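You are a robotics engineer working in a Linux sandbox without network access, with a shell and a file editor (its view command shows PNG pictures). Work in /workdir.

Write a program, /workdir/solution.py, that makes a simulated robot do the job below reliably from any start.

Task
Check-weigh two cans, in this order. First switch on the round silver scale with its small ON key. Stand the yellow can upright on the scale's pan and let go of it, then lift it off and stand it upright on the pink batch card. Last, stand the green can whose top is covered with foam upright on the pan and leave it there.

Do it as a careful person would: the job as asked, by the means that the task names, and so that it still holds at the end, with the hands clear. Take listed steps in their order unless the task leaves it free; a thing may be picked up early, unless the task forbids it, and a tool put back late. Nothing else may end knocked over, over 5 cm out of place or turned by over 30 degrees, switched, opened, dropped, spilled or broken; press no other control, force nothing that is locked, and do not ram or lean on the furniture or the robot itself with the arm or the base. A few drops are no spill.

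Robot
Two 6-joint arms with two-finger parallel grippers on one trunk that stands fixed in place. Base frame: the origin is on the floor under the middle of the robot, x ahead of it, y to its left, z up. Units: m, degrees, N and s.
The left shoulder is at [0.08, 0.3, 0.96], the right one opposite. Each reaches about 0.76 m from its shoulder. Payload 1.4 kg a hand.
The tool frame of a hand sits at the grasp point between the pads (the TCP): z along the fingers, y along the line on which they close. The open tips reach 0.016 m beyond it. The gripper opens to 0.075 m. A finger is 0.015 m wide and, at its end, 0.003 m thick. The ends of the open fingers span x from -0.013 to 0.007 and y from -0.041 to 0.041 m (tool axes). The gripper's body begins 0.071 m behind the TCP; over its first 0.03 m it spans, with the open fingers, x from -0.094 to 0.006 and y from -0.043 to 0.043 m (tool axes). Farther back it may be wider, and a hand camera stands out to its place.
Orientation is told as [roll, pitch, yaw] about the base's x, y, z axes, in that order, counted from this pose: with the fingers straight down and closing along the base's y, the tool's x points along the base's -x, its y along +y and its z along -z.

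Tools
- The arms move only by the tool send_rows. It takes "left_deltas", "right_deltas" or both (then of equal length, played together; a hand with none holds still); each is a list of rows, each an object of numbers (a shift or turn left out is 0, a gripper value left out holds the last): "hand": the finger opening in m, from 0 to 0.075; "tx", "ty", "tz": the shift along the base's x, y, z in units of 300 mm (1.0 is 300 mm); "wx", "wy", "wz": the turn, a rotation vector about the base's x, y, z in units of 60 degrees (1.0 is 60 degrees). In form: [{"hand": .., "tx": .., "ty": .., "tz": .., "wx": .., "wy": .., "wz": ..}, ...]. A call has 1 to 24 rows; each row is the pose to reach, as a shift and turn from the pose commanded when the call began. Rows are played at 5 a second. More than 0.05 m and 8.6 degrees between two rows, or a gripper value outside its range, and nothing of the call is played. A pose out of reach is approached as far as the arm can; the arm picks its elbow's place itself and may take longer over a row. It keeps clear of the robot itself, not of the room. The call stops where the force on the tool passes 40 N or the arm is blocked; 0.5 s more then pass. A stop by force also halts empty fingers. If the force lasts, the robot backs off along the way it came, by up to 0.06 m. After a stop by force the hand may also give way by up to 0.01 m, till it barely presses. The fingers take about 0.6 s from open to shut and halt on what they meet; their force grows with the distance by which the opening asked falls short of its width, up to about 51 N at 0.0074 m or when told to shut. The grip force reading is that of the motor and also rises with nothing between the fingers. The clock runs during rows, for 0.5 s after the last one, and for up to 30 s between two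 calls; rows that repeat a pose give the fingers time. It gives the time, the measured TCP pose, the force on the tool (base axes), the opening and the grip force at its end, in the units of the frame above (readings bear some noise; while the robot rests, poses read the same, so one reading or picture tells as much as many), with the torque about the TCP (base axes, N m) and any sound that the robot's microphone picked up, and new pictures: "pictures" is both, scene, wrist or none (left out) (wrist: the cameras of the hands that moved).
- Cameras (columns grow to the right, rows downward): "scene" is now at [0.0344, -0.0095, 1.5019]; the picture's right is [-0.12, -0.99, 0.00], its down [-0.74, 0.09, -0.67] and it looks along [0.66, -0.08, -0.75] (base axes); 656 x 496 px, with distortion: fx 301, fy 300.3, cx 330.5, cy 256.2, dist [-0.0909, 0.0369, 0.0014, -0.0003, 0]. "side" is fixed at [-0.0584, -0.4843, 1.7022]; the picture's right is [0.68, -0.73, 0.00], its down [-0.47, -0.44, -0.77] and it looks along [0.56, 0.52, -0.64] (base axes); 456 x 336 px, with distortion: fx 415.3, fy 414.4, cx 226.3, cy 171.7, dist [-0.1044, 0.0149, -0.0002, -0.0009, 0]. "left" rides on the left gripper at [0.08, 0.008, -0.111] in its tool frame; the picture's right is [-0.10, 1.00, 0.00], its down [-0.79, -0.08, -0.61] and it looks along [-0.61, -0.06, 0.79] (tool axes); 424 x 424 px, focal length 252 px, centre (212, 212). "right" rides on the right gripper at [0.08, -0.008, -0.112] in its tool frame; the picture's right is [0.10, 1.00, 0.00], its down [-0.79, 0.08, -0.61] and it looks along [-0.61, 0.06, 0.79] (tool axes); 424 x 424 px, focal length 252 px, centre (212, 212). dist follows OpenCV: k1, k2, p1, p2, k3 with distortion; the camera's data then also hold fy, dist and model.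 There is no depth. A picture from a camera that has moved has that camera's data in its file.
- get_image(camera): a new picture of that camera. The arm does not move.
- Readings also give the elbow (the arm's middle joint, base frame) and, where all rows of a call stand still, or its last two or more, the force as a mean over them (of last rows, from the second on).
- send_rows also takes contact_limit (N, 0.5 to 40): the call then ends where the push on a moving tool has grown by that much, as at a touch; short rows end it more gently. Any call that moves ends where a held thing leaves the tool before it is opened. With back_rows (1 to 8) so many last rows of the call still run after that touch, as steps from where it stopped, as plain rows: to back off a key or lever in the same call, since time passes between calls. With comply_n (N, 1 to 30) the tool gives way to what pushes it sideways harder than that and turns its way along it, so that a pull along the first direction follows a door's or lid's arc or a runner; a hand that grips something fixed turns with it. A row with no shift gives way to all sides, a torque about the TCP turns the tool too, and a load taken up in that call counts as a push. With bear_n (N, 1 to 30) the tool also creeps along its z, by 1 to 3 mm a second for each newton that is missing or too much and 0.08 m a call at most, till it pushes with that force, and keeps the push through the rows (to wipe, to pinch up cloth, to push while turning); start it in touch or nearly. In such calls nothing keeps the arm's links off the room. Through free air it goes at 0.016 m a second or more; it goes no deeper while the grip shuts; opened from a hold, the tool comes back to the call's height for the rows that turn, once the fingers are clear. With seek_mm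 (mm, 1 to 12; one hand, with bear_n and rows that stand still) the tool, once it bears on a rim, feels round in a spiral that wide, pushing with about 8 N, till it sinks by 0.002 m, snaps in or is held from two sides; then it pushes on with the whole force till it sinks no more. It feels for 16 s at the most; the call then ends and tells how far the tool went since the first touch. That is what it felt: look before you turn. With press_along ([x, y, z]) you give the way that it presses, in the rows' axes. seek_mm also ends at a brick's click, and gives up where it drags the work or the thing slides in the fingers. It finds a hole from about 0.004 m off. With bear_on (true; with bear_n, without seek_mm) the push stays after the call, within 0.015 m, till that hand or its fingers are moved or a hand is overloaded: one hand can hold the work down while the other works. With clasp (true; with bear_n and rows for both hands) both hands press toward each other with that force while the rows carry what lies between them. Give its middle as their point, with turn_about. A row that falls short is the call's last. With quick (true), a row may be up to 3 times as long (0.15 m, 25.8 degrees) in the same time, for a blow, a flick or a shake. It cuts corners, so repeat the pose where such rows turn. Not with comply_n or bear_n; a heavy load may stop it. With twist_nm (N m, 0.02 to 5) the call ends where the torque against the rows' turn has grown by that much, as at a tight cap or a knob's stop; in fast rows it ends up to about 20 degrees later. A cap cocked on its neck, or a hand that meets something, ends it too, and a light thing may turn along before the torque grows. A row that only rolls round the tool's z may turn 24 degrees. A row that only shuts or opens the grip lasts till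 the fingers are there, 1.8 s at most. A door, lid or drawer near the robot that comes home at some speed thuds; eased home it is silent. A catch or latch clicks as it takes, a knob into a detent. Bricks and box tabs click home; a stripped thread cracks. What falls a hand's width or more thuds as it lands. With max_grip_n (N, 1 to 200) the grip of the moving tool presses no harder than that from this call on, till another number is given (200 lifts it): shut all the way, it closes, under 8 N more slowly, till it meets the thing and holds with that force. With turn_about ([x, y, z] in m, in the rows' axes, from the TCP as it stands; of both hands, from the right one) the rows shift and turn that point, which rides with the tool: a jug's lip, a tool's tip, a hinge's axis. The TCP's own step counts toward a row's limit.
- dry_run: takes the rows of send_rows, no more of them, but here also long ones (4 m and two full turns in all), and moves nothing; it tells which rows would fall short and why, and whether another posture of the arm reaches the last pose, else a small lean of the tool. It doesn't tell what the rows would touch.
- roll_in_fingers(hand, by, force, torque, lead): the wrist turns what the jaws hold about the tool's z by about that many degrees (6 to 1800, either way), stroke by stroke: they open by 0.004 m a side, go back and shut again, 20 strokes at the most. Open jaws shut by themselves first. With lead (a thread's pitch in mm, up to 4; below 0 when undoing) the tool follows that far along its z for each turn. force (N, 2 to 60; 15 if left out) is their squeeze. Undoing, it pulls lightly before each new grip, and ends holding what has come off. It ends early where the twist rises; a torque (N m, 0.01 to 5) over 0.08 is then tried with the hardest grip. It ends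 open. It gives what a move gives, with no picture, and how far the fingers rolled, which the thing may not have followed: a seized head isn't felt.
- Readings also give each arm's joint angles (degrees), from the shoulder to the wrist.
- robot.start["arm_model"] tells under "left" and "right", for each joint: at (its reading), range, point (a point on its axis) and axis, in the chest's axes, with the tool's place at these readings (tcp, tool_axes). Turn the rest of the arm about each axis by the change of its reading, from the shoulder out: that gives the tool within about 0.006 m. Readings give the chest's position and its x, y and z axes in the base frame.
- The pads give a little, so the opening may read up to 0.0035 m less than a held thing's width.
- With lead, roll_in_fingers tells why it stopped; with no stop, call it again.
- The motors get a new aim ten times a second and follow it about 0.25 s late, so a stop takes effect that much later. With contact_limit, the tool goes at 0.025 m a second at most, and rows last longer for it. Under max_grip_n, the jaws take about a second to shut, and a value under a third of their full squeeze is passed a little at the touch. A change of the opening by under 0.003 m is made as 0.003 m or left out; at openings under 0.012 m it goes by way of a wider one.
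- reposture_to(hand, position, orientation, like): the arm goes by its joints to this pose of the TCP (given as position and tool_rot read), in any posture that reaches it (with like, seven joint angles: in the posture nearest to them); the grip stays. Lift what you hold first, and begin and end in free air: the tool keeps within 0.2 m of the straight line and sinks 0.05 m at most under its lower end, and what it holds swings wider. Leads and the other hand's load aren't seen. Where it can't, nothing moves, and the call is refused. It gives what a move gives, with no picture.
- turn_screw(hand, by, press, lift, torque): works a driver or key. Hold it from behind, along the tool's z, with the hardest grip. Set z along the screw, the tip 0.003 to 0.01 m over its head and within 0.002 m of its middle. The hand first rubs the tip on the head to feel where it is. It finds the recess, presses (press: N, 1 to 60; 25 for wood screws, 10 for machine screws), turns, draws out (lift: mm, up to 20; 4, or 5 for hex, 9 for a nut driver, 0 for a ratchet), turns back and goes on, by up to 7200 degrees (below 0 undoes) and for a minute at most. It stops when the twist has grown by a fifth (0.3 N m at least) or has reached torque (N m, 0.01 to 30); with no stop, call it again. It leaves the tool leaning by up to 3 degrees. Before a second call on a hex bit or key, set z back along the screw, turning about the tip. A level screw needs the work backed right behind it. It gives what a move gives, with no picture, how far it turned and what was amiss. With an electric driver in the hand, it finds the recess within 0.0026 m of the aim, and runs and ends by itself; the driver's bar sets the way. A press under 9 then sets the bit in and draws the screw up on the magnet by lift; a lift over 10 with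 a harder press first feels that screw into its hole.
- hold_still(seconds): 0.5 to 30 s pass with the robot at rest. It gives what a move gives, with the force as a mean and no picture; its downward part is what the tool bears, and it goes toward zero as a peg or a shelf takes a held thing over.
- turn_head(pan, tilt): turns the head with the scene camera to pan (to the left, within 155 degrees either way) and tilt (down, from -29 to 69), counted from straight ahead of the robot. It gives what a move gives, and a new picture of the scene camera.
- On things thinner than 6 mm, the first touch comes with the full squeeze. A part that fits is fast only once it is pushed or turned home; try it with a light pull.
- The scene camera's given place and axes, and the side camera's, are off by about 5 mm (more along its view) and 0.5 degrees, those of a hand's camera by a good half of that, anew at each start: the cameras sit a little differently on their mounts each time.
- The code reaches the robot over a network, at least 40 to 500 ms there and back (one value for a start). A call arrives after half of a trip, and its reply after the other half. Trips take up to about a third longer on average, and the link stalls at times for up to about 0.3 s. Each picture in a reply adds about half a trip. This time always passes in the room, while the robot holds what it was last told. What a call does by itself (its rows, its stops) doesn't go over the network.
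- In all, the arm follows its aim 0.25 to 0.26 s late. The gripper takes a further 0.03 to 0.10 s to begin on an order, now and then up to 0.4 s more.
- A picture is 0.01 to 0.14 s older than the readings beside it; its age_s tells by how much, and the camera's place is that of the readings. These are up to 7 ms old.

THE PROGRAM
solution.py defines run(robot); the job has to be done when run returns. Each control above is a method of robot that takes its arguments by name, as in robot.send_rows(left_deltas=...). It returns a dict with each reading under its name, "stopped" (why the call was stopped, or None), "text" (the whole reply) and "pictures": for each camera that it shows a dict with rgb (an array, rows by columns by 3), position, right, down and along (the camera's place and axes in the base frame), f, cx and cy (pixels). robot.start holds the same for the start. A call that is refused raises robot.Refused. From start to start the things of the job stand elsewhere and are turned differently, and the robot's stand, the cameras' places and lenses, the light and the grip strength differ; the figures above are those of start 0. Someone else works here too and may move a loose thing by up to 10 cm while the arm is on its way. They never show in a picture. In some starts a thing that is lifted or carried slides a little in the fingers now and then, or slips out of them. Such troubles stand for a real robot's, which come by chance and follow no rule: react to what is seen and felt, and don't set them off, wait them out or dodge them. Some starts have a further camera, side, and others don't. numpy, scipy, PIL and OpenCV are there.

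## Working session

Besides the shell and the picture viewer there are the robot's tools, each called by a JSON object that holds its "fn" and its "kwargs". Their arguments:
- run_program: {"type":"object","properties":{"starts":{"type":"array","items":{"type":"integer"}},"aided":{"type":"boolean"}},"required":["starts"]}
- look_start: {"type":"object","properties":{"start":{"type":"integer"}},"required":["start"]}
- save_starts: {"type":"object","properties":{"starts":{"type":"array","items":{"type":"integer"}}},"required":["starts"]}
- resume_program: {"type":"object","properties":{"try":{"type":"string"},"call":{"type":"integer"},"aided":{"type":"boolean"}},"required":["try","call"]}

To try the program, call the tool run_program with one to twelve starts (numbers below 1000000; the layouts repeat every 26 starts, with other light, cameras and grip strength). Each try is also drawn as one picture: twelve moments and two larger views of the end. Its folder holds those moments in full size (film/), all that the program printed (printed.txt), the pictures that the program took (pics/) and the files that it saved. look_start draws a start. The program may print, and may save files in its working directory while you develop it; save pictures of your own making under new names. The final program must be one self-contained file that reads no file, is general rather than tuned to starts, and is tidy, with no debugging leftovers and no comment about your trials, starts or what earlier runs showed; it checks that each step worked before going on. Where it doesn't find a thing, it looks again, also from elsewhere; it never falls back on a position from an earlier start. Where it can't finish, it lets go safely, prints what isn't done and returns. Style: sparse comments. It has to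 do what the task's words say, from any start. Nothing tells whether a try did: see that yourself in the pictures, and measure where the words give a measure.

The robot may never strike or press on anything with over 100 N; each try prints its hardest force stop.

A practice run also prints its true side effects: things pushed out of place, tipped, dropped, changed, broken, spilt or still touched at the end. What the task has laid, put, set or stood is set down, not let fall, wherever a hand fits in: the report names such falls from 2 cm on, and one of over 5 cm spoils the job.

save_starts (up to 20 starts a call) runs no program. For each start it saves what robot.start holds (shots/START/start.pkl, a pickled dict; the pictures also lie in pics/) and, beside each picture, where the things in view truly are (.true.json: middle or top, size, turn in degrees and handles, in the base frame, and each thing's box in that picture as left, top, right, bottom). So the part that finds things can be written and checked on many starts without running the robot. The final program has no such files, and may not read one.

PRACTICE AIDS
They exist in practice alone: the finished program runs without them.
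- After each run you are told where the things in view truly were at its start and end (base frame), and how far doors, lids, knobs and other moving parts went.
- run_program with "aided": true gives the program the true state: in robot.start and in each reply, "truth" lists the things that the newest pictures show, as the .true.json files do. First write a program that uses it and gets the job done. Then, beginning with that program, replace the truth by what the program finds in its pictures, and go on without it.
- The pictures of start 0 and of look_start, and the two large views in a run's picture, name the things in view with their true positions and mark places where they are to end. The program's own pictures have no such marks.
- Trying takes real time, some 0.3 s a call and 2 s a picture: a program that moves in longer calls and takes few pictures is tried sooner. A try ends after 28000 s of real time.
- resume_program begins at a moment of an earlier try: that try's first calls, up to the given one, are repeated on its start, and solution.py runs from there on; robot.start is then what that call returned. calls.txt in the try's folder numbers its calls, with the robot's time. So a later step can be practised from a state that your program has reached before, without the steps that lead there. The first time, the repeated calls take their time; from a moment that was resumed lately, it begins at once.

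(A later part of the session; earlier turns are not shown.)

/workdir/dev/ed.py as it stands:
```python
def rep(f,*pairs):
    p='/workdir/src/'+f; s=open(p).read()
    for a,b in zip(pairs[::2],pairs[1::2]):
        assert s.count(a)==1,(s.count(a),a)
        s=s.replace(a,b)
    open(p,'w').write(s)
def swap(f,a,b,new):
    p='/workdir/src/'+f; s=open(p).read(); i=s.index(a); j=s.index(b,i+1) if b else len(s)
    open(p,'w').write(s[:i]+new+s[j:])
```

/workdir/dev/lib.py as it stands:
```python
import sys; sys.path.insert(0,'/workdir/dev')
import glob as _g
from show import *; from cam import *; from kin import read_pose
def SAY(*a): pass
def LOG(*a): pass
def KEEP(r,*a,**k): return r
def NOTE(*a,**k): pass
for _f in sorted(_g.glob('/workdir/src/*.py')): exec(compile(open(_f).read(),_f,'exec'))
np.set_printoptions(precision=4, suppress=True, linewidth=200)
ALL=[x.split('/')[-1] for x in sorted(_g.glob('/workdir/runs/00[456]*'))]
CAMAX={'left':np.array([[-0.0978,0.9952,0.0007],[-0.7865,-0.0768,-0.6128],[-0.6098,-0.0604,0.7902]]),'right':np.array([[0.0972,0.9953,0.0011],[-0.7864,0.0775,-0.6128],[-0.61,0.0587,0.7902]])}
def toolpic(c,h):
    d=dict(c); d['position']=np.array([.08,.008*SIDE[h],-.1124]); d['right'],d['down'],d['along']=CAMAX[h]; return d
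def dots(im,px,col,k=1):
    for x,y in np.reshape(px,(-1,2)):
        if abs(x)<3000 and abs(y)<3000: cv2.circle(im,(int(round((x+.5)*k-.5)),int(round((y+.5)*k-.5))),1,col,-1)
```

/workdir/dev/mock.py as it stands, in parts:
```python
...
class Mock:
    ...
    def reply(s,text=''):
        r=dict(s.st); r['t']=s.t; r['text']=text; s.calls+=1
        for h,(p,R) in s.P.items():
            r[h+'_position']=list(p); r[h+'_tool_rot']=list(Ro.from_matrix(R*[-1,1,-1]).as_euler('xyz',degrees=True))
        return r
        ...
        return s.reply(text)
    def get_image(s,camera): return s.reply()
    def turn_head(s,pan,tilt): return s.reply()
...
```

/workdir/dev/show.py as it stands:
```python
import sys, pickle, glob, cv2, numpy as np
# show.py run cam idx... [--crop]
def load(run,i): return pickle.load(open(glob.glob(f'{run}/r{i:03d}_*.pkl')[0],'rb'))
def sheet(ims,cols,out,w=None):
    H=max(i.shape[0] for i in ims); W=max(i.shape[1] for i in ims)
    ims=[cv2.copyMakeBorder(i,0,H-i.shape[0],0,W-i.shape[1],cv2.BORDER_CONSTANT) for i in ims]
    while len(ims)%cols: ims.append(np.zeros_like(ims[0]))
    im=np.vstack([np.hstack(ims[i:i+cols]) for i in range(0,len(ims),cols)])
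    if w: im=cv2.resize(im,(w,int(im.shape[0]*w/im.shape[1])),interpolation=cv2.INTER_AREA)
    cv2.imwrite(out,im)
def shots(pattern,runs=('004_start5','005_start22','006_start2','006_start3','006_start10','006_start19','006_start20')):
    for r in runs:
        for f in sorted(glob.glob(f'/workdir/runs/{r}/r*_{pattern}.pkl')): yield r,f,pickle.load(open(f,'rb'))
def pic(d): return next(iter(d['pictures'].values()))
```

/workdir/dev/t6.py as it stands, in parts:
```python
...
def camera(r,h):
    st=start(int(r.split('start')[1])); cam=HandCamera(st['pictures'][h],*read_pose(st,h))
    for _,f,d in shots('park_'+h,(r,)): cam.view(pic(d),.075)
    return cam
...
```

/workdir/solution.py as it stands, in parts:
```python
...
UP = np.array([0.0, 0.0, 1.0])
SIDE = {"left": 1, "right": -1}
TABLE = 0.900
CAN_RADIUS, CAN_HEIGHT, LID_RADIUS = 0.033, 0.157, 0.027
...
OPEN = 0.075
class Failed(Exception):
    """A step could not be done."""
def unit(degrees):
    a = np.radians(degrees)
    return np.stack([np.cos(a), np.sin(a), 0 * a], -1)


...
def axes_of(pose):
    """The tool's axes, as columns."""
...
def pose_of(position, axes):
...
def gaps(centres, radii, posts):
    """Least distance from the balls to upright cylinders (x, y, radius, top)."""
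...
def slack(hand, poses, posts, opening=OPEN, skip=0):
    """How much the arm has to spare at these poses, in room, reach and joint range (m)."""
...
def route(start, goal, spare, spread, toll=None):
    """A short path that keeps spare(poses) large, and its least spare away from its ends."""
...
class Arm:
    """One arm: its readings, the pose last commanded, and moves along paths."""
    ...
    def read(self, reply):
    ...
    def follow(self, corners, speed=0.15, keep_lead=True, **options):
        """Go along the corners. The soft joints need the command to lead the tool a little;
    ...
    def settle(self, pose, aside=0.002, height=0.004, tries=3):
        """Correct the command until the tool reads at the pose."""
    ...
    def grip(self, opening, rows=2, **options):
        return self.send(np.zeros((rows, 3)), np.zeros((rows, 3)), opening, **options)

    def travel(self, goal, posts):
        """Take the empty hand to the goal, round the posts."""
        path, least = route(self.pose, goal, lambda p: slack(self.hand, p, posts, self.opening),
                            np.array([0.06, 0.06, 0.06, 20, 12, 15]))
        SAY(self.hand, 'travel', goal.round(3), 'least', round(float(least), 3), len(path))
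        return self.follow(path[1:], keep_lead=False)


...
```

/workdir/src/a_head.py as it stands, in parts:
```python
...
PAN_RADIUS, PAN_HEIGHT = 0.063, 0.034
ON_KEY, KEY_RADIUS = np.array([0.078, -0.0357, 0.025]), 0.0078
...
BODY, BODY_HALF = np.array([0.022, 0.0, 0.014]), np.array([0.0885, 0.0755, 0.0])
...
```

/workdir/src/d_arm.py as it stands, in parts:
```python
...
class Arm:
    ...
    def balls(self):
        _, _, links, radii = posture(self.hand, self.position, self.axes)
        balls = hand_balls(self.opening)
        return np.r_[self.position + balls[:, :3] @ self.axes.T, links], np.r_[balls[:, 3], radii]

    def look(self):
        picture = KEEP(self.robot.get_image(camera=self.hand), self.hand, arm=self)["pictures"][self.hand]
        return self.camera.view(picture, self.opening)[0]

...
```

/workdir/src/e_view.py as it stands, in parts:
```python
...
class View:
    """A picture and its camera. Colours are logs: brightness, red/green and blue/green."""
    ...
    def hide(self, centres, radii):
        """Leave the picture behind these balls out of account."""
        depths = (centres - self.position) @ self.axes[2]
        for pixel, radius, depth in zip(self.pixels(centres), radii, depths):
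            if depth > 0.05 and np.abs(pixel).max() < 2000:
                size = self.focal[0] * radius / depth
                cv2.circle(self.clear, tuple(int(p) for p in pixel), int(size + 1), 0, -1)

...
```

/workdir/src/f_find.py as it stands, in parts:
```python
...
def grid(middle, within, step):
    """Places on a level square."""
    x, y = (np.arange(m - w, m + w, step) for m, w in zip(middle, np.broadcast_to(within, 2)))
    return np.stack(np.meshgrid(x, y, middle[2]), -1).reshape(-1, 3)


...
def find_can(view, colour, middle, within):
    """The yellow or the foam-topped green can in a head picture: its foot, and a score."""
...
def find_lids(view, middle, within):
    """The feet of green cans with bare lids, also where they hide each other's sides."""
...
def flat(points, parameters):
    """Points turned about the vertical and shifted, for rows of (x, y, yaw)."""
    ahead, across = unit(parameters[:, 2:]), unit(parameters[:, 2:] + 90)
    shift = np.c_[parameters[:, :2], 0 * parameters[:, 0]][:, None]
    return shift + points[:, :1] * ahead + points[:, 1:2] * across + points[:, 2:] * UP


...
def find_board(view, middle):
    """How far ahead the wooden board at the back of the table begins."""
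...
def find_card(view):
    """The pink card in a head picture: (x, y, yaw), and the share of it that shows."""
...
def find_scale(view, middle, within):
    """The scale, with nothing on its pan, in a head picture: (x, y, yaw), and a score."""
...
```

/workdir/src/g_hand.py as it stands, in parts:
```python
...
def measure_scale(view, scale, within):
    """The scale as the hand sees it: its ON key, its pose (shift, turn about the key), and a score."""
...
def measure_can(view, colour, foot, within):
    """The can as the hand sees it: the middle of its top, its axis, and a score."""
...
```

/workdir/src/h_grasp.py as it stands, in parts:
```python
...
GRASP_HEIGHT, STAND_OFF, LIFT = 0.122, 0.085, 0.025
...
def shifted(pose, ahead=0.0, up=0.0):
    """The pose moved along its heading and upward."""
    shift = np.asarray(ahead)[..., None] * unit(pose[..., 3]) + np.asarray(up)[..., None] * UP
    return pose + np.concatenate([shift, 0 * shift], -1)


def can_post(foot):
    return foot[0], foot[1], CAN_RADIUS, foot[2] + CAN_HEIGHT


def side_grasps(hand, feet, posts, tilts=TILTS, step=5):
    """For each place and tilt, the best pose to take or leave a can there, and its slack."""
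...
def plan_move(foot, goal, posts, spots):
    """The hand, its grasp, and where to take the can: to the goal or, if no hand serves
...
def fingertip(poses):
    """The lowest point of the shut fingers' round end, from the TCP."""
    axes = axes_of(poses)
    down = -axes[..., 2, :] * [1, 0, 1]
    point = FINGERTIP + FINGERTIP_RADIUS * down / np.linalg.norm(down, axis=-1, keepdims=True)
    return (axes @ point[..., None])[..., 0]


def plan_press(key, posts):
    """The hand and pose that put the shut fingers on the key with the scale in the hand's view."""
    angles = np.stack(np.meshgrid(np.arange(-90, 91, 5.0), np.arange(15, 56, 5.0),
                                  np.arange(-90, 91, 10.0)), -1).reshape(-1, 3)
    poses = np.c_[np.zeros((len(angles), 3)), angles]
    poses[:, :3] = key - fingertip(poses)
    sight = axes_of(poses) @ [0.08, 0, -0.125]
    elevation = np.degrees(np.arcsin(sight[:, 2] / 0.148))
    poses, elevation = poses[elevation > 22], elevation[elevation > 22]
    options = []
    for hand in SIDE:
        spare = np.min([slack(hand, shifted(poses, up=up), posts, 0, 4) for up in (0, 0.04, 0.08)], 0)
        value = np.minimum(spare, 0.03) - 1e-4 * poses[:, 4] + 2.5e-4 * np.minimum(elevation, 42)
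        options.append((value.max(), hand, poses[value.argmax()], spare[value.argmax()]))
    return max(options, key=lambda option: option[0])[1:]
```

```bash
cd /workdir/dev && python3 - <<'E'
from ed import *
swap('h_grasp.py','def plan_press',None,'''def plan_press(key, pan, posts):
    """The hand and pose that put the shut fingers on the key, with the camera looking down
    on it from the side away from the pan."""
    angles = np.stack(np.meshgrid(np.arange(-90, 91, 5.0), np.arange(20, 56, 2.5),
                                  np.arange(-90, 91, 10.0)), -1).reshape(-1, 3)
    poses = np.c_[np.zeros((len(angles), 3)), angles]
    poses[:, :3] = key - fingertip(poses)
    sight = axes_of(poses) @ [0.54, 0, -0.84]
    view = np.minimum(sight[:, 2], 0.62) - 0.3 * (sight[:, :2] @ (pan - key)[:2] > 0)
    poses, view = poses[view > 0.25], view[view > 0.25]
    options = []
    for hand in SIDE:
        spare = np.min([slack(hand, shifted(poses, up=up), posts, 0, 4) for up in (0, 0.05)], 0)
        value = np.minimum(spare, 0.03) - 1e-4 * poses[:, 4] + 0.02 * view
        options.append((value.max(), hand, poses[value.argmax()], spare[value.argmax()]))
    return max(options, key=lambda option: option[0])[1:]
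''')
E
cd .. && cat > src/i_scene.py <<'E'

# ---------------------------------------------------------------- what stands where

class Scene:
    """The places of the things, kept up to date from the head camera."""

    def __init__(self, robot, arms):
        self.robot, self.arms = robot, arms
        self.offset = np.zeros(3)
        self.cans, self.row = {}, []
        self.card = self.scale = self.board = None

    @property
    def pan(self):
        return np.r_[self.scale[:2], TABLE + PAN_HEIGHT]

    def view(self):
        view = View(KEEP(self.robot.get_image(camera="scene"), "scene", arms=self.arms)["pictures"]["scene"])
        view.position += self.offset
        for arm in self.arms.values():
            centres, radii = arm.balls()
            view.hide(centres, radii + 0.006)
        return view

    def survey(self):
        """Find everything, turning the head elsewhere where something doesn't show."""
        for pan, tilt in [(0, 48), (-22, 48), (22, 48), (-10, 38), (-10, 58), (-45, 48), (45, 48)]:
            self.robot.turn_head(pan=pan, tilt=tilt)
            self.search(self.view())
            if not self.missing():
                break
        else:
            raise Failed("could not find " + " or ".join(self.missing()))
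        middle = np.mean([self.pan, self.pan, *self.cans.values()], 0)
        self.robot.turn_head(pan=float(np.degrees(np.arctan2(middle[1], middle[0]))), tilt=48)
        self.search(self.view())

    def missing(self):
        things = {"the yellow can": self.cans.get("yellow"), "the foamy can": self.cans.get("green"),
                  "the scale": self.scale}
        return [name for name, place in things.items() if place is None]

    def search(self, view):
        middle, within = np.array([0.6, 0, TABLE]), np.array([0.35, 0.9])
        for colour in ("yellow", "green"):
            foot, score = find_can(view, colour, middle, within)
            SAY("search", colour, foot, score)
            if score > {"yellow": 0.54, "green": 0.42}[colour]:
                self.cans[colour] = foot
                self.mask(view, foot)
        lids = [foot for foot in find_lids(view, middle, within)
                if all(np.linalg.norm(foot - can) > 0.05 for can in self.cans.values())]
        row = [foot for foot in lids if sum(abs(foot[0] - other[0]) < 0.025 for other in lids) > len(lids) / 2]
        self.row = sorted(row, key=lambda foot: -foot[1]) or self.row
        for foot in row:
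            self.mask(view, foot)
        near = min([foot[0] - 0.01 for foot in self.row] or [can[0] - 0.1 for can in self.cans.values()] or [0.25])
        scale, score = find_scale(view, np.array([near + 0.25, 0, TABLE]), np.array([0.25, 0.9]))
        SAY("search scale", scale, score, "row", np.array(self.row)[:4, :2].tolist() if self.row else None)
        if score > 0.6:
            self.scale = scale
            self.board = find_board(view, self.pan)
        self.see_card(view)
        SAY("board", self.board, "card", self.card)

    @staticmethod
    def mask(view, foot):
        view.hide(foot + np.linspace(0.02, 0.14, 8)[:, None] * UP, np.full(8, CAN_RADIUS + 0.001))

    def see_card(self, view):
        card, share = find_card(view)
        SAY("  card", card, share)
        if share > 0.22:
            self.card = card
        return share > 0.22

    def shift(self, change):
        """Bring the head camera's places into line with what a hand has measured."""
        change = np.r_[change[:2], 0]
        self.offset += change
        self.cans = {colour: foot + change for colour, foot in self.cans.items()}
        self.row = [foot + change for foot in self.row]
        self.scale = self.scale + change
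        self.card = None if self.card is None else self.card + change
        self.board += change[0]

    def update(self, held=None):
        """Look again; gives the names of the things that were seen."""
        view, seen = self.view(), set()
        if held is not None:
            self.mask(view, self.cans[held])
        for colour in ("yellow", "green"):
            if colour == held:
                continue
            foot, score = find_can(view, colour, np.r_[self.cans[colour][:2], TABLE], 0.16)
            on_pan, pan_score = find_can(view, colour, self.pan, 0.045)
            SAY("  see", colour, foot, round(float(score), 2), on_pan, round(float(pan_score), 2))
            if pan_score > score - 0.08 and on_pan is not None and np.linalg.norm(on_pan - self.pan) < 0.055:
                foot, score = on_pan, pan_score
            if score > 0.42:
                self.cans[colour] = foot
                seen.add(colour)
            self.mask(view, self.cans[colour])
        if self.see_card(view):
            seen.add("card")
        return seen

    def posts(self, without=None, scale_radius=0.09):
        """Everything in the way, as upright cylinders (x, y, radius, top)."""
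        posts = [can_post(foot) for colour, foot in self.cans.items() if colour != without]
        posts += [(self.board + 5, 0, 5, TABLE + 0.1)]
        if scale_radius:
            posts += [(*(self.pan + BODY[0] * unit(self.scale[2]))[:2], scale_radius, self.pan[2])]
        if self.row:
            first, x = self.row[0], np.median([foot[0] for foot in self.row[:4]])
            beyond = [(x, first[1] - 0.071 * i, TABLE) for i in range(1, 7)]
            posts += [can_post(foot) for foot in self.row[:4] + beyond
                      if len(foot) and (foot is not beyond or True)]
            posts += [(first[0] - 0.045, first[1] + y, 0.015, TABLE + 0.06) for y in np.arange(0, 0.17, 0.04)]
        return posts

    def free_spots(self, colour):
        """Places on the table where a can may wait."""
        near = min(foot[0] for foot in self.row[:1] + list(self.cans.values())) + 0.03
        spots = grid(np.array([near + 0.15, self.pan[1] + 0.25, TABLE]), np.array([0.15, 0.25]), 0.03)
        taken = self.posts(colour) + ([] if self.card is None else [(*self.card[:2], 0.06, 1)])
        return spots[gaps(spots[:, None] + 0.01 * UP, CAN_RADIUS, taken) > 0.03]
E
cat > src/j_job.py <<'E'

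# ---------------------------------------------------------------- the job

def parking(hand):
    return np.array([0.24, 0.46 * SIDE[hand], 1.15, 35 * SIDE[hand], 50, 0])


class Job:
    def __init__(self, robot):
        self.robot = robot
        self.arms = {hand: Arm(robot, hand) for hand in SIDE}
        self.scene = Scene(robot, self.arms)

    def prepare(self):
        for hand, arm in self.arms.items():
            x, y = min(arm.pose[0], 0.27), arm.pose[1]
            park = parking(hand)
            arm.follow([[x, y, 1.035, 0, 8, 0], [0.26, (y + park[1]) / 2, 1.1, park[3] / 2, 35, 0], park],
                       keep_lead=False)
            arm.look()
        self.scene.survey()

    def park(self, arm):
        if np.linalg.norm(arm.position - parking(arm.hand)[:3]) > 0.03:
            arm.travel(parking(arm.hand), self.scene.posts())

    def switch_on(self):
        scene = self.scene

        def plan():
            key = flat(ON_KEY[None] + TABLE * UP, scene.scale[None])[0, 0]
            posts = scene.posts(scale_radius=0) + [(*scene.pan[:2], PAN_RADIUS, TABLE + 0.026)]
            return key, *plan_press(key, scene.pan, posts)

        key, hand, pose, spare = plan()
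        SAY("press", hand, pose, spare)
        arm = self.arms[hand]
        arm.grip(0.0)
        arm.travel(shifted(pose, -0.015, 0.075), scene.posts())
        found, points, score = measure_scale(arm.look(), scene.scale, 0.03)
        SAY("key", found, found - key, score)
        scene.shift(found - key)
        key, _, pose, spare = plan()
        for up in (0.04, 0.018):
            goal = shifted(np.r_[found - fingertip(pose), pose[3:]], up=up)
            arm.follow([goal], 0.05)
            arm.settle(goal)
            found, points, score = measure_scale(arm.look(), scene.scale, 0.012)
            SAY("key", found, found - key, score)
        goal = np.r_[found - fingertip(pose), pose[3:]]
        arm.settle(shifted(goal, up=0.012), 0.0012, 0.006)
        SAY("goal", goal)
        arm.follow([np.r_[goal[:2], goal[2] - 0.025, arm.pose[3:]]], 0.02, contact_limit=7)
        arm.look()
        arm.follow([shifted(arm.pose, up=0.04)], 0.06)
        arm.look()
        arm.follow([shifted(arm.pose, -0.015, 0.03)], 0.06)
        self.park(arm)
        arm.grip(OPEN)

    def pick(self, arm, colour, grasp):
        scene = self.scene
        foot = scene.cans[colour]
        arm.travel(shifted(grasp, -STAND_OFF), scene.posts())
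        for back in (0.048, 0.022):
            top, axis, score = measure_can(arm.look(), colour, foot, 0.13)
            foot = top - CAN_HEIGHT * axis
            ahead = unit(grasp[3])
            lean = Rotation.from_rotvec(-0.7 * (axis @ np.cross(UP, ahead)) * ahead).as_matrix()
            aim = pose_of(foot + GRASP_HEIGHT * axis, lean @ axes_of(grasp))
            aim[2] = np.clip(aim[2], grasp[2] - 0.003, grasp[2] + 0.012)
            SAY("can", foot, axis, round(float(score), 2), "aim", aim, "plan", grasp)
            foot = np.r_[aim[:2], scene.cans[colour][2]]
            arm.follow([shifted(aim, -back)], 0.06)
            arm.settle(shifted(aim, -back))
        arm.follow([shifted(aim, 0.004)], 0.04)
        arm.settle(shifted(aim, 0.004), 0.003, 0.008, 1)
        arm.look()
        arm.grip(0.0, 4)
        arm.look()
        return arm.opening > 0.055

    def carry(self, arm, colour, goal):
        scene = self.scene
        foot, held = scene.cans[colour], arm.pose.copy()
        height, posts = held[2] - foot[2], np.array(scene.posts(colour))
        leave = side_grasps(arm.hand, goal, posts, [held[4]])[0][0, 0]
        leave = np.r_[goal[:2] + 0.004 * unit(leave[3])[:2], goal[2] + height, leave[3], held[4:]]

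        def spare(poses):
            bottom = poses[..., 2:3] - height
            aside = np.hypot(poses[..., :1] - posts[:, 0], poses[..., 1:2] - posts[:, 1]) - posts[:, 2] - CAN_RADIUS
            room = np.maximum(aside, 1.6 * (bottom - posts[:, 3])).min(-1)
            return np.min([room, 1.6 * (bottom[..., 0] - TABLE), slack(arm.hand, poses, posts, 0.066)], 0)

        start, end = shifted(held, up=LIFT), shifted(leave, up=LIFT)
        path, least = route(start, end, spare, np.array([0.05, 0.05, 0.025, 15, 0, 0]),
                            lambda poses: (poses[..., 2] - height - TABLE - LIFT).clip(0) / 0.05)
        SAY("carry", path, least)
        arm.follow([start], 0.05)
        arm.settle(start, 0.004, 0.004)
        arm.look()
        arm.follow(path[1:], 0.08)
        arm.settle(end, 0.002, 0.008)
        arm.look()
        scene.cans[colour] = goal + LIFT * UP
        scene.update(colour)
        SAY("leave", leave)
        arm.follow([shifted(leave, up=-0.03)], 0.02, contact_limit=6)
        arm.look()
        arm.grip(OPEN, 3)
        scene.cans[colour] = goal
        arm.look()
        arm.follow([shifted(arm.pose, -STAND_OFF, 0.004)], 0.06)
        arm.look()
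        self.park(arm)

    def stand(self, colour, where):
        scene = self.scene
        for _ in range(4):
            goal = scene.pan if where == "pan" else np.r_[scene.card[:2], TABLE + 0.002]
            if np.linalg.norm(scene.cans[colour] - goal) < 0.02:
                return
            hand, grasp, spot, value = plan_move(scene.cans[colour], goal, scene.posts(colour),
                                                 scene.free_spots(colour))
            SAY("== move", colour, where, hand, grasp, spot, value)
            arm = self.arms[hand]
            if not self.pick(arm, colour, grasp):
                raise Failed("no grip")
            self.carry(arm, colour, goal if spot is None else spot)
            scene.update()


def run(robot):
    job = Job(robot)
    job.prepare()
    job.switch_on()
    job.scene.update()
    job.stand("yellow", "pan")
    job.stand("yellow", "card")
    job.stand("green", "pan")
E
cat > dev/dbg.py <<'E'


import pickle as _pk, time as _tm
np.set_printoptions(precision=4, suppress=True, linewidth=200)
_N=[0]
def SAY(*a):
    with open('log.txt','a') as f: print(*[round(float(x),4) if isinstance(x,(float,np.floating)) else x for x in a],file=f)
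def LOG(arm, shifts, whole):
    r=arm.reply
    extra=[l for l in r['text'].split('\n') if not l.startswith(('t:','left_','right_','chest','head pan','truth')) and 'joints allow' not in l]
    SAY(f"   [{r['t']:.1f} {arm.hand[0]} n{len(shifts)}]",(arm.pose[:3]*1000).round(1),arm.pose[3:].round().astype(int),'lead',((arm.aim[0]-arm.position)*1000).round().astype(int),'F',arm.force.round().astype(int),'w',round(arm.opening*1000,1),round(r[arm.hand+'_finger_force']),'' if whole else 'STOP %s'%r['stopped'],extra or '')
def KEEP(reply, tag, arm=None, arms=None):
    d=dict(reply); d['pictures']={c:dict(p) for c,p in (reply.get('pictures') or {}).items()}
    d['arms']={a.hand:dict(position=a.position,axes=a.axes,opening=a.opening,shift=a.camera.shift) for a in ([arm] if arm else arms.values())}
    _pk.dump(d,open(f'r{_N[0]:03d}_{tag}.pkl','wb'))
    T=[f"{t['name'][:5]} {t['centre']} {t['tilt']}" for t in (reply.get('truth') or []) if t['name'] in ('pilsner can','foamy dark ale can','batch card')]
    SAY('   pic',_N[0],tag,'; '.join(T)); _N[0]+=1
    return reply
E
cat > dev/build.sh <<'E'
#!/bin/bash
cd /workdir; cat src/*.py dev/dbg.py > solution.py; python3 -c "import ast;ast.parse(open('solution.py').read())"
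E
chmod +x dev/build.sh; cd dev; python3 - <<'E'
from ed import *
rep('i_scene.py','''            beyond = [(x, first[1] - 0.071 * i, TABLE) for i in range(1, 7)]
            posts += [can_post(foot) for foot in self.row[:4] + beyond
                      if len(foot) and (foot is not beyond or True)]
''','''            unseen = [np.array([x, first[1] - 0.071 * i, TABLE]) for i in range(1, 7)]
            posts += [can_post(foot) for foot in self.row[:4]]
            posts += [can_post(foot) for foot in unseen
                      if all(np.linalg.norm(foot - other) > 0.03 for other in self.row[:4])]
''')
E
./build.sh; sed -i 's/^    def get_image(s,camera): return s.reply()/    def get_image(s,camera): return s.reply()/' mock.py; cat > t10.py <<'E'
from lib import *
import lib
lib.SAY=print
for r,f,d in shots('survey',('004_start5','006_start3','006_start2')):
    sc=Scene(None,{}); sc.search(View(pic(d))); print(len(sc.posts()),len(sc.free_spots('green')))
E
python3 t10.py
```

```text
search yellow [0.5617 0.0626 0.9   ] 0.73571855
search green [0.6821 0.2305 0.9   ] 0.64496493
search scale [  0.6626  -0.1788 -46.166 ] 0.9081336 row [[0.5060000000000002, -0.21999999999999942], [0.4980000000000002, -0.2919999999999995], [0.5060000000000002, -0.36799999999999955], [0.5100000000000002, -0.4479999999999996]]
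  card [ 0.7027  0.0724 94.3707] 0.30328912
board 0.7855783026465049 card [ 0.7027  0.0724 94.3707]
16 37
search yellow [ 0.4092 -0.1465  0.9   ] 0.6869442
search green [ 0.5903 -0.1251  0.9   ] 0.66895026
search scale [  0.5532  -0.414  -46.522 ] 0.7001343 row [[0.3900000000000001, -0.45599999999999963], [0.3860000000000001, -0.5279999999999997]]
  card [ 0.5672 -0.2574 -3.9025] 0.92282224
board 0.6672003308646853 card [ 0.5672 -0.2574 -3.9025]
16 45
search yellow [0.5096 0.1247 0.9   ] 0.6782526
search green [0.4883 0.3417 0.9   ] 0.6206465
search scale [  0.6522  -0.0716 -45.1391] 0.79279196 row [[0.4940000000000002, -0.11599999999999933], [0.4860000000000002, -0.1879999999999994], [0.4980000000000002, -0.25999999999999945], [0.5020000000000002, -0.3399999999999995]]
  card [ 0.6493  0.1668 95.2367] 0.34651765
board 0.7722370640164886 card [ 0.6493  0.1668 95.2367]
16 39
```

```bash
cd /workdir && ls && wc -l src/*.py dev/*.py
```

```text
dev
pics
runs
shots
solution.py
src
start0
   36 src/a_head.py
  100 src/b_kin.py
   43 src/c_plan.py
   86 src/d_arm.py
  102 src/e_view.py
  245 src/f_find.py
   91 src/g_hand.py
   82 src/h_grasp.py
  128 src/i_scene.py
  141 src/j_job.py
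   46 dev/an1.py
    8 dev/an2.py
   19 dev/an3.py
   37 dev/base.py
   21 dev/cam.py
   20 dev/col.py
   18 dev/dbg.py
   24 dev/e1.py
   45 dev/e2.py
    9 dev/ed.py
   15 dev/f1.py
   41 dev/f2.py
   32 dev/f3.py
   23 dev/k0.py
   34 dev/kin.py
   12 dev/lay.py
   16 dev/lib.py
   38 dev/mock.py
   16 dev/ov.py
   20 dev/p1.py
   10 dev/p2.py
   14 dev/show.py
   13 dev/t1.py
    5 dev/t10.py
   12 dev/t2.py
   20 dev/t3.py
    9 dev/t4.py
   13 dev/t5.py
   15 dev/t6.py
   37 dev/t7.py
   11 dev/t8.py
    9 dev/t9.py
    8 dev/v1.py
   14 dev/v2.py
    7 dev/v3.py
   14 dev/v4.py
 1759 total
```

```bash
cd /workdir && cat src/a_head.py src/b_kin.py src/c_plan.py src/d_arm.py
```

```text
"""Check-weigh two cans: switch the scale on, weigh the yellow can and stand it on the
batch card, then leave the foam-topped green can on the pan.

The head camera finds the things; the hand cameras guide the last centimetres.
A hand pose is (x, y, z, heading, tilt from straight down, roll), in metres and degrees.
"""
import cv2
import numpy as np
from scipy import ndimage, optimize
from scipy.spatial.transform import Rotation

UP = np.array([0.0, 0.0, 1.0])
SIDE = {"left": 1, "right": -1}

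TABLE = 0.900
CAN_RADIUS, CAN_HEIGHT, LID_RADIUS = 0.033, 0.157, 0.027
CARD_SIZE = np.array([0.127, 0.076])
PAN_RADIUS, PAN_HEIGHT = 0.063, 0.034
ON_KEY, KEY_RADIUS = np.array([0.078, -0.0357, 0.025]), 0.0078
DISPLAY, DISPLAY_HALF = np.array([0.0773, 0.0, 0.025]), np.array([0.008, 0.019, 0.0])
BODY, BODY_HALF = np.array([0.022, 0.0, 0.014]), np.array([0.0885, 0.0755, 0.0])
OPEN = 0.075


class Failed(Exception):
    """A step could not be done."""


def unit(degrees):
    a = np.radians(degrees)
    return np.stack([np.cos(a), np.sin(a), 0 * a], -1)


def dot(a, b):
    return (a * b).sum(-1)


# ---------------------------------------------------------------- arm geometry

UPPER_ARM, FOREARM, WRIST_LINK = 0.264, np.hypot(0.245, 0.06), 0.074
FOREARM_BEND = np.arctan2(0.06, 0.245)
WRIST_IN_TOOL = np.array([-0.044, 0.0, -0.1663])
JOINT_LOW = np.array([-140, -88, 2, -88, -88, -118])
JOINT_HIGH = np.array([140, 118, 175, 88, 88, 118])


def shoulder(hand):
    return np.array([0.06, 0.3 * SIDE[hand], 0.96])


def axes_of(pose):
    """The tool's axes, as columns."""
    ahead, across = unit(pose[..., 3]), unit(pose[..., 3] + 90)
    tilt, roll = np.radians(pose[..., 4:5]), np.radians(pose[..., 5:6])
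    z = np.sin(tilt) * ahead - np.cos(tilt) * UP
    x = np.cross(across, z)
    return np.stack([np.cos(roll) * x + np.sin(roll) * across,
                     np.cos(roll) * across - np.sin(roll) * x, z], -1)


def pose_of(position, axes):
    _, y, z = axes.T
    steep = z[2] < -0.98
    heading = np.degrees(np.arctan2(-y[0], y[1]) if steep else np.arctan2(z[1], z[0]))
    pose = np.r_[position, heading, np.degrees(np.arctan2(z @ unit(heading), -z[2])), 0.0]
    level = axes_of(pose)
    pose[5] = np.degrees(np.arctan2(-y @ level[:, 0], y @ level[:, 1]))
    return pose


def posture(hand, position, axes):
    """Joint angles, spare reach, and balls (centres, radii) that cover the arm's links."""
    wrist = position + axes @ WRIST_IN_TOOL
    offset = wrist - shoulder(hand)
    yaw = np.degrees(np.arctan2(offset[..., 1], offset[..., 0]))
    out, across = unit(yaw), unit(yaw + 90)

    def along(angle):
        return np.sin(angle)[..., None] * out + np.cos(angle)[..., None] * UP

    pitch = np.arctan2(dot(axes[..., 2], out), axes[..., 2, 2]) % (2 * np.pi)
    back = along(pitch - np.pi / 2)
    cuff = wrist - WRIST_LINK * along(pitch)
    root = shoulder(hand) + 0.02 * out
    r, h = dot(cuff - root, out), (cuff - root)[..., 2]
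    cosine = (r * r + h * h - UPPER_ARM ** 2 - FOREARM ** 2) / (2 * UPPER_ARM * FOREARM)
    bend = np.arccos(np.clip(cosine, -1, 1))
    lean = np.arctan2(r, h) - np.arctan2(FOREARM * np.sin(bend), UPPER_ARM + FOREARM * np.cos(bend))
    fore = lean + bend + FOREARM_BEND
    angles = np.degrees(np.stack([
        np.radians(yaw), lean, bend + FOREARM_BEND, pitch - fore,
        np.arcsin(np.clip(dot(axes[..., 2], across), -1, 1)),
        np.arctan2(dot(axes[..., 1], back), -dot(axes[..., 0], back))], -1))
    elbow = root + UPPER_ARM * along(lean)
    crook = elbow + 0.05 * along(fore - np.pi / 2)
    links = [wrist + 0.07 * back, (wrist + cuff) / 2, cuff, 0.75 * cuff + 0.25 * crook,
             (cuff + crook) / 2, 0.25 * cuff + 0.75 * crook, elbow, 0.75 * elbow + 0.25 * root]
    radii = [0.038, 0.036, 0.04, 0.038, 0.04, 0.044, 0.048, 0.04]
    return angles, UPPER_ARM + FOREARM - np.hypot(r, h), np.stack(links, -2), radii


def hand_balls(opening):
    """Balls (x, y, z, radius) in the tool frame; the first four cover the fingers' ends."""
    w = opening / 2
    pairs = [(-0.003, w + 0.002, 0.007, 0.010), (-0.006, w + 0.005, -0.015, 0.013),
             (-0.010, w + 0.009, -0.040, 0.017), (-0.010, w + 0.012, -0.066, 0.019),
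             (-0.045, w + 0.008, -0.064, 0.022), (-0.077, w + 0.010, -0.074, 0.020),
             (-0.012, 0.026, -0.087, 0.022), (-0.045, 0.026, -0.087, 0.022),
             (-0.076, 0.026, -0.087, 0.022)]
    singles = [(-0.044, 0, -0.115, 0.032), (-0.044, 0, -0.14, 0.032), (-0.044, 0, -0.166, 0.034),
               (0.005, 0, -0.125, 0.011), (0.03, 0, -0.123, 0.011), (0.055, 0, -0.12, 0.011),
               (0.086, 0, -0.119, 0.021)]
    return np.array([(x, s * y, z, r) for x, y, z, r in pairs for s in (-1, 1)] + singles)


def gaps(centres, radii, posts):
    """Least distance from the balls to upright cylinders (x, y, radius, top)."""
    posts = np.asarray(posts, np.float32)
    c = centres.astype(np.float32)[..., None, :]
    aside = np.hypot(c[..., 0] - posts[:, 0], c[..., 1] - posts[:, 1]) - posts[:, 2]
    above = c[..., 2] - posts[:, 3]
    gap = np.hypot(aside.clip(0), above.clip(0)) + np.maximum(aside, above).clip(None, 0)
    return (gap.min(-1) - radii).min(-1)


def slack(hand, poses, posts, opening=OPEN, skip=0):
    """How much the arm has to spare at these poses, in room, reach and joint range (m)."""
    axes = axes_of(poses)
    angles, reach, links, link_radii = posture(hand, poses[..., :3], axes)
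    balls = hand_balls(opening)[skip:]
    centres = poses[..., None, :3] + balls[:, :3] @ np.swapaxes(axes, -1, -2)
    centres, radii = np.concatenate([centres, links], -2), np.r_[balls[:, 3], link_radii]
    room = np.minimum(gaps(centres, radii, posts), (centres[..., 2] - radii).min(-1) - TABLE + 0.008)
    joints = np.minimum(angles - JOINT_LOW, JOINT_HIGH - angles).min(-1)
    return np.minimum(room, np.minimum(reach + 0.008, 0.005 * joints))


# ---------------------------------------------------------------- paths

ROOMY = 0.04
PER_DEGREE = np.array([1, 1, 1, 0.0025, 0.0025, 0.002])


def lengths(path):
    return np.linalg.norm(np.diff(path, axis=-2) * PER_DEGREE, axis=-1)


def subdivide(corners, parts):
    t = np.arange(parts)[:, None] / parts
    legs = corners[..., :-1, None, :] * (1 - t) + corners[..., 1:, None, :] * t
    return np.concatenate([legs.reshape(*corners.shape[:-2], -1, 6), corners[..., -1:, :]], -2)


def route(start, goal, spare, spread, toll=None):
    """A short path that keeps spare(poses) large, and its least spare away from its ends."""
    ends = spare(np.array([start, goal]))

    def rate(corners, parts=9):
        paths = subdivide(corners, parts)
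        room, steps = spare(paths), lengths(paths)
        tight = ((ROOMY - room).clip(0) / 0.012) ** 3 + (toll(paths) if toll else 0)
        cost = (steps * (1 + (tight[:, 1:] + tight[:, :-1]) / 2)).sum(1)
        return cost + 40 * (min(ends.min(), 0.02) - room.min(1)).clip(0), room.min(1)

    rng = np.random.default_rng(0)
    pool = np.linspace(start, goal, 5)[None]
    cost, least = rate(pool)
    if cost[0] < 1.3 * lengths(pool).sum():
        return pool[0, [0, -1]], least[0]
    for count, scale in [(400, 1), (200, 0.6), (150, 0.4), (150, 0.3), (100, 0.2), (100, 0.15),
                         (100, 0.1), (100, 0.07)]:
        fresh = pool[rng.integers(len(pool), size=count)]
        noise = rng.normal(size=(count, 3, 6)) * rng.integers(2, size=(count, 3, 1))
        fresh[:, 1:-1] += scale * spread * (0.7 * noise + 0.7 * rng.normal(size=(count, 1, 6)))
        pool, cost = np.concatenate([pool, fresh]), np.r_[cost, rate(fresh)[0]]
        best = np.argsort(cost)[:max(3, int(14 * scale))]
        pool, cost = pool[best], cost[best]
    return pool[0], rate(pool[:1], 30)[1][0]


# ---------------------------------------------------------------- moving an arm

class Arm:
    """One arm: its readings, the pose last commanded, and moves along paths."""

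    def __init__(self, robot, hand):
        self.robot, self.hand = robot, hand
        self.read(robot.start)
        self.aim = self.position, self.axes
        self.camera = HandCamera(robot.start["pictures"][hand], self.position, self.axes)

    def read(self, reply):
        rot = Rotation.from_euler("xyz", reply[self.hand + "_tool_rot"], degrees=True)
        self.position = np.array(reply[self.hand + "_position"])
        self.axes = rot.as_matrix() * [-1, 1, -1]
        self.pose = pose_of(self.position, self.axes)
        self.force = np.array(reply[self.hand + "_force"])
        self.opening = reply[self.hand + "_gripper_width"]
        self.reply = reply

    def send(self, shifts, turns, opening=None, **options):
        """Play shifts and turns from the commanded pose; false if the call ended early."""
        rows = [dict(zip(("tx", "ty", "tz", "wx", "wy", "wz"), map(float, np.r_[s / 0.3, w / 60])))
                for s, w in zip(shifts, turns)]
        if opening is not None:
            rows = [dict(row, hand=opening) for row in rows]
        reply = self.robot.send_rows(**{self.hand + "_deltas": rows}, **options)
        self.read(reply)
        whole = not reply["stopped"] and "out of reach" not in reply["text"]
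        turn = Rotation.from_rotvec(turns[-1], degrees=True).as_matrix()
        self.aim = (self.aim[0] + shifts[-1], turn @ self.aim[1]) if whole else (self.position, self.axes)
        LOG(self, shifts, whole)
        return whole

    def follow(self, corners, speed=0.15, keep_lead=True, **options):
        """Go along the corners. The soft joints need the command to lead the tool a little;
        that lead is either kept or faded out on the way."""
        path = subdivide(np.array([self.pose, *corners]), 40)
        turned = Rotation.from_matrix(axes_of(path))
        steps = np.maximum(np.linalg.norm(np.diff(path[:, :3], axis=0), axis=1),
                           0.25 * (turned[1:] * turned[:-1].inv()).magnitude())
        run = np.r_[0, np.cumsum(steps + 1e-9)]
        lead = self.aim[0] - self.position
        lead_turn = Rotation.from_matrix(self.aim[1] @ self.axes.T).as_rotvec()
        count = int(np.ceil(run[-1] / (speed / 5) * 1.25))
        for chunk in np.array_split(np.arange(1, count + 1), int(np.ceil(count / 23))):
            t = np.arange(1, len(chunk) + 1) / len(chunk)
            eased = chunk[0] - 1 + len(chunk) * (t - 0.04 * np.sin(2 * np.pi * t))
            done = np.r_[eased, eased[-1]] / count
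            poses = np.stack([np.interp(done * run[-1], run, column) for column in path.T], -1)
            share = np.ones((len(done), 1)) if keep_lead else 1 - done[:, None]
            axes = Rotation.from_rotvec(share * lead_turn).as_matrix() @ axes_of(poses)
            turns = Rotation.from_matrix(axes @ self.aim[1].T).as_rotvec(degrees=True)
            if not self.send(poses[:, :3] + share * lead - self.aim[0], turns, **options):
                return False
        return True

    def settle(self, pose, aside=0.002, height=0.004, tries=3):
        """Correct the command until the tool reads at the pose."""
        for _ in range(tries):
            miss = pose[:3] - self.position
            if np.hypot(*miss[:2]) < aside and abs(miss[2]) < height:
                break
            if not self.follow([self.pose + 0.8 * (pose - self.pose)], 0.06):
                return False
        return True

    def grip(self, opening, rows=2, **options):
        return self.send(np.zeros((rows, 3)), np.zeros((rows, 3)), opening, **options)

    def balls(self):
        _, _, links, radii = posture(self.hand, self.position, self.axes)
        balls = hand_balls(self.opening)
        return np.r_[self.position + balls[:, :3] @ self.axes.T, links], np.r_[balls[:, 3], radii]

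    def look(self):
        picture = KEEP(self.robot.get_image(camera=self.hand), self.hand, arm=self)["pictures"][self.hand]
        return self.camera.view(picture, self.opening)[0]

    def travel(self, goal, posts):
        """Take the empty hand to the goal, round the posts."""
        path, least = route(self.pose, goal, lambda p: slack(self.hand, p, posts, self.opening),
                            np.array([0.06, 0.06, 0.06, 20, 12, 15]))
        SAY(self.hand, 'travel', goal.round(3), 'least', round(float(least), 3), len(path))
        return self.follow(path[1:], keep_lead=False)
```

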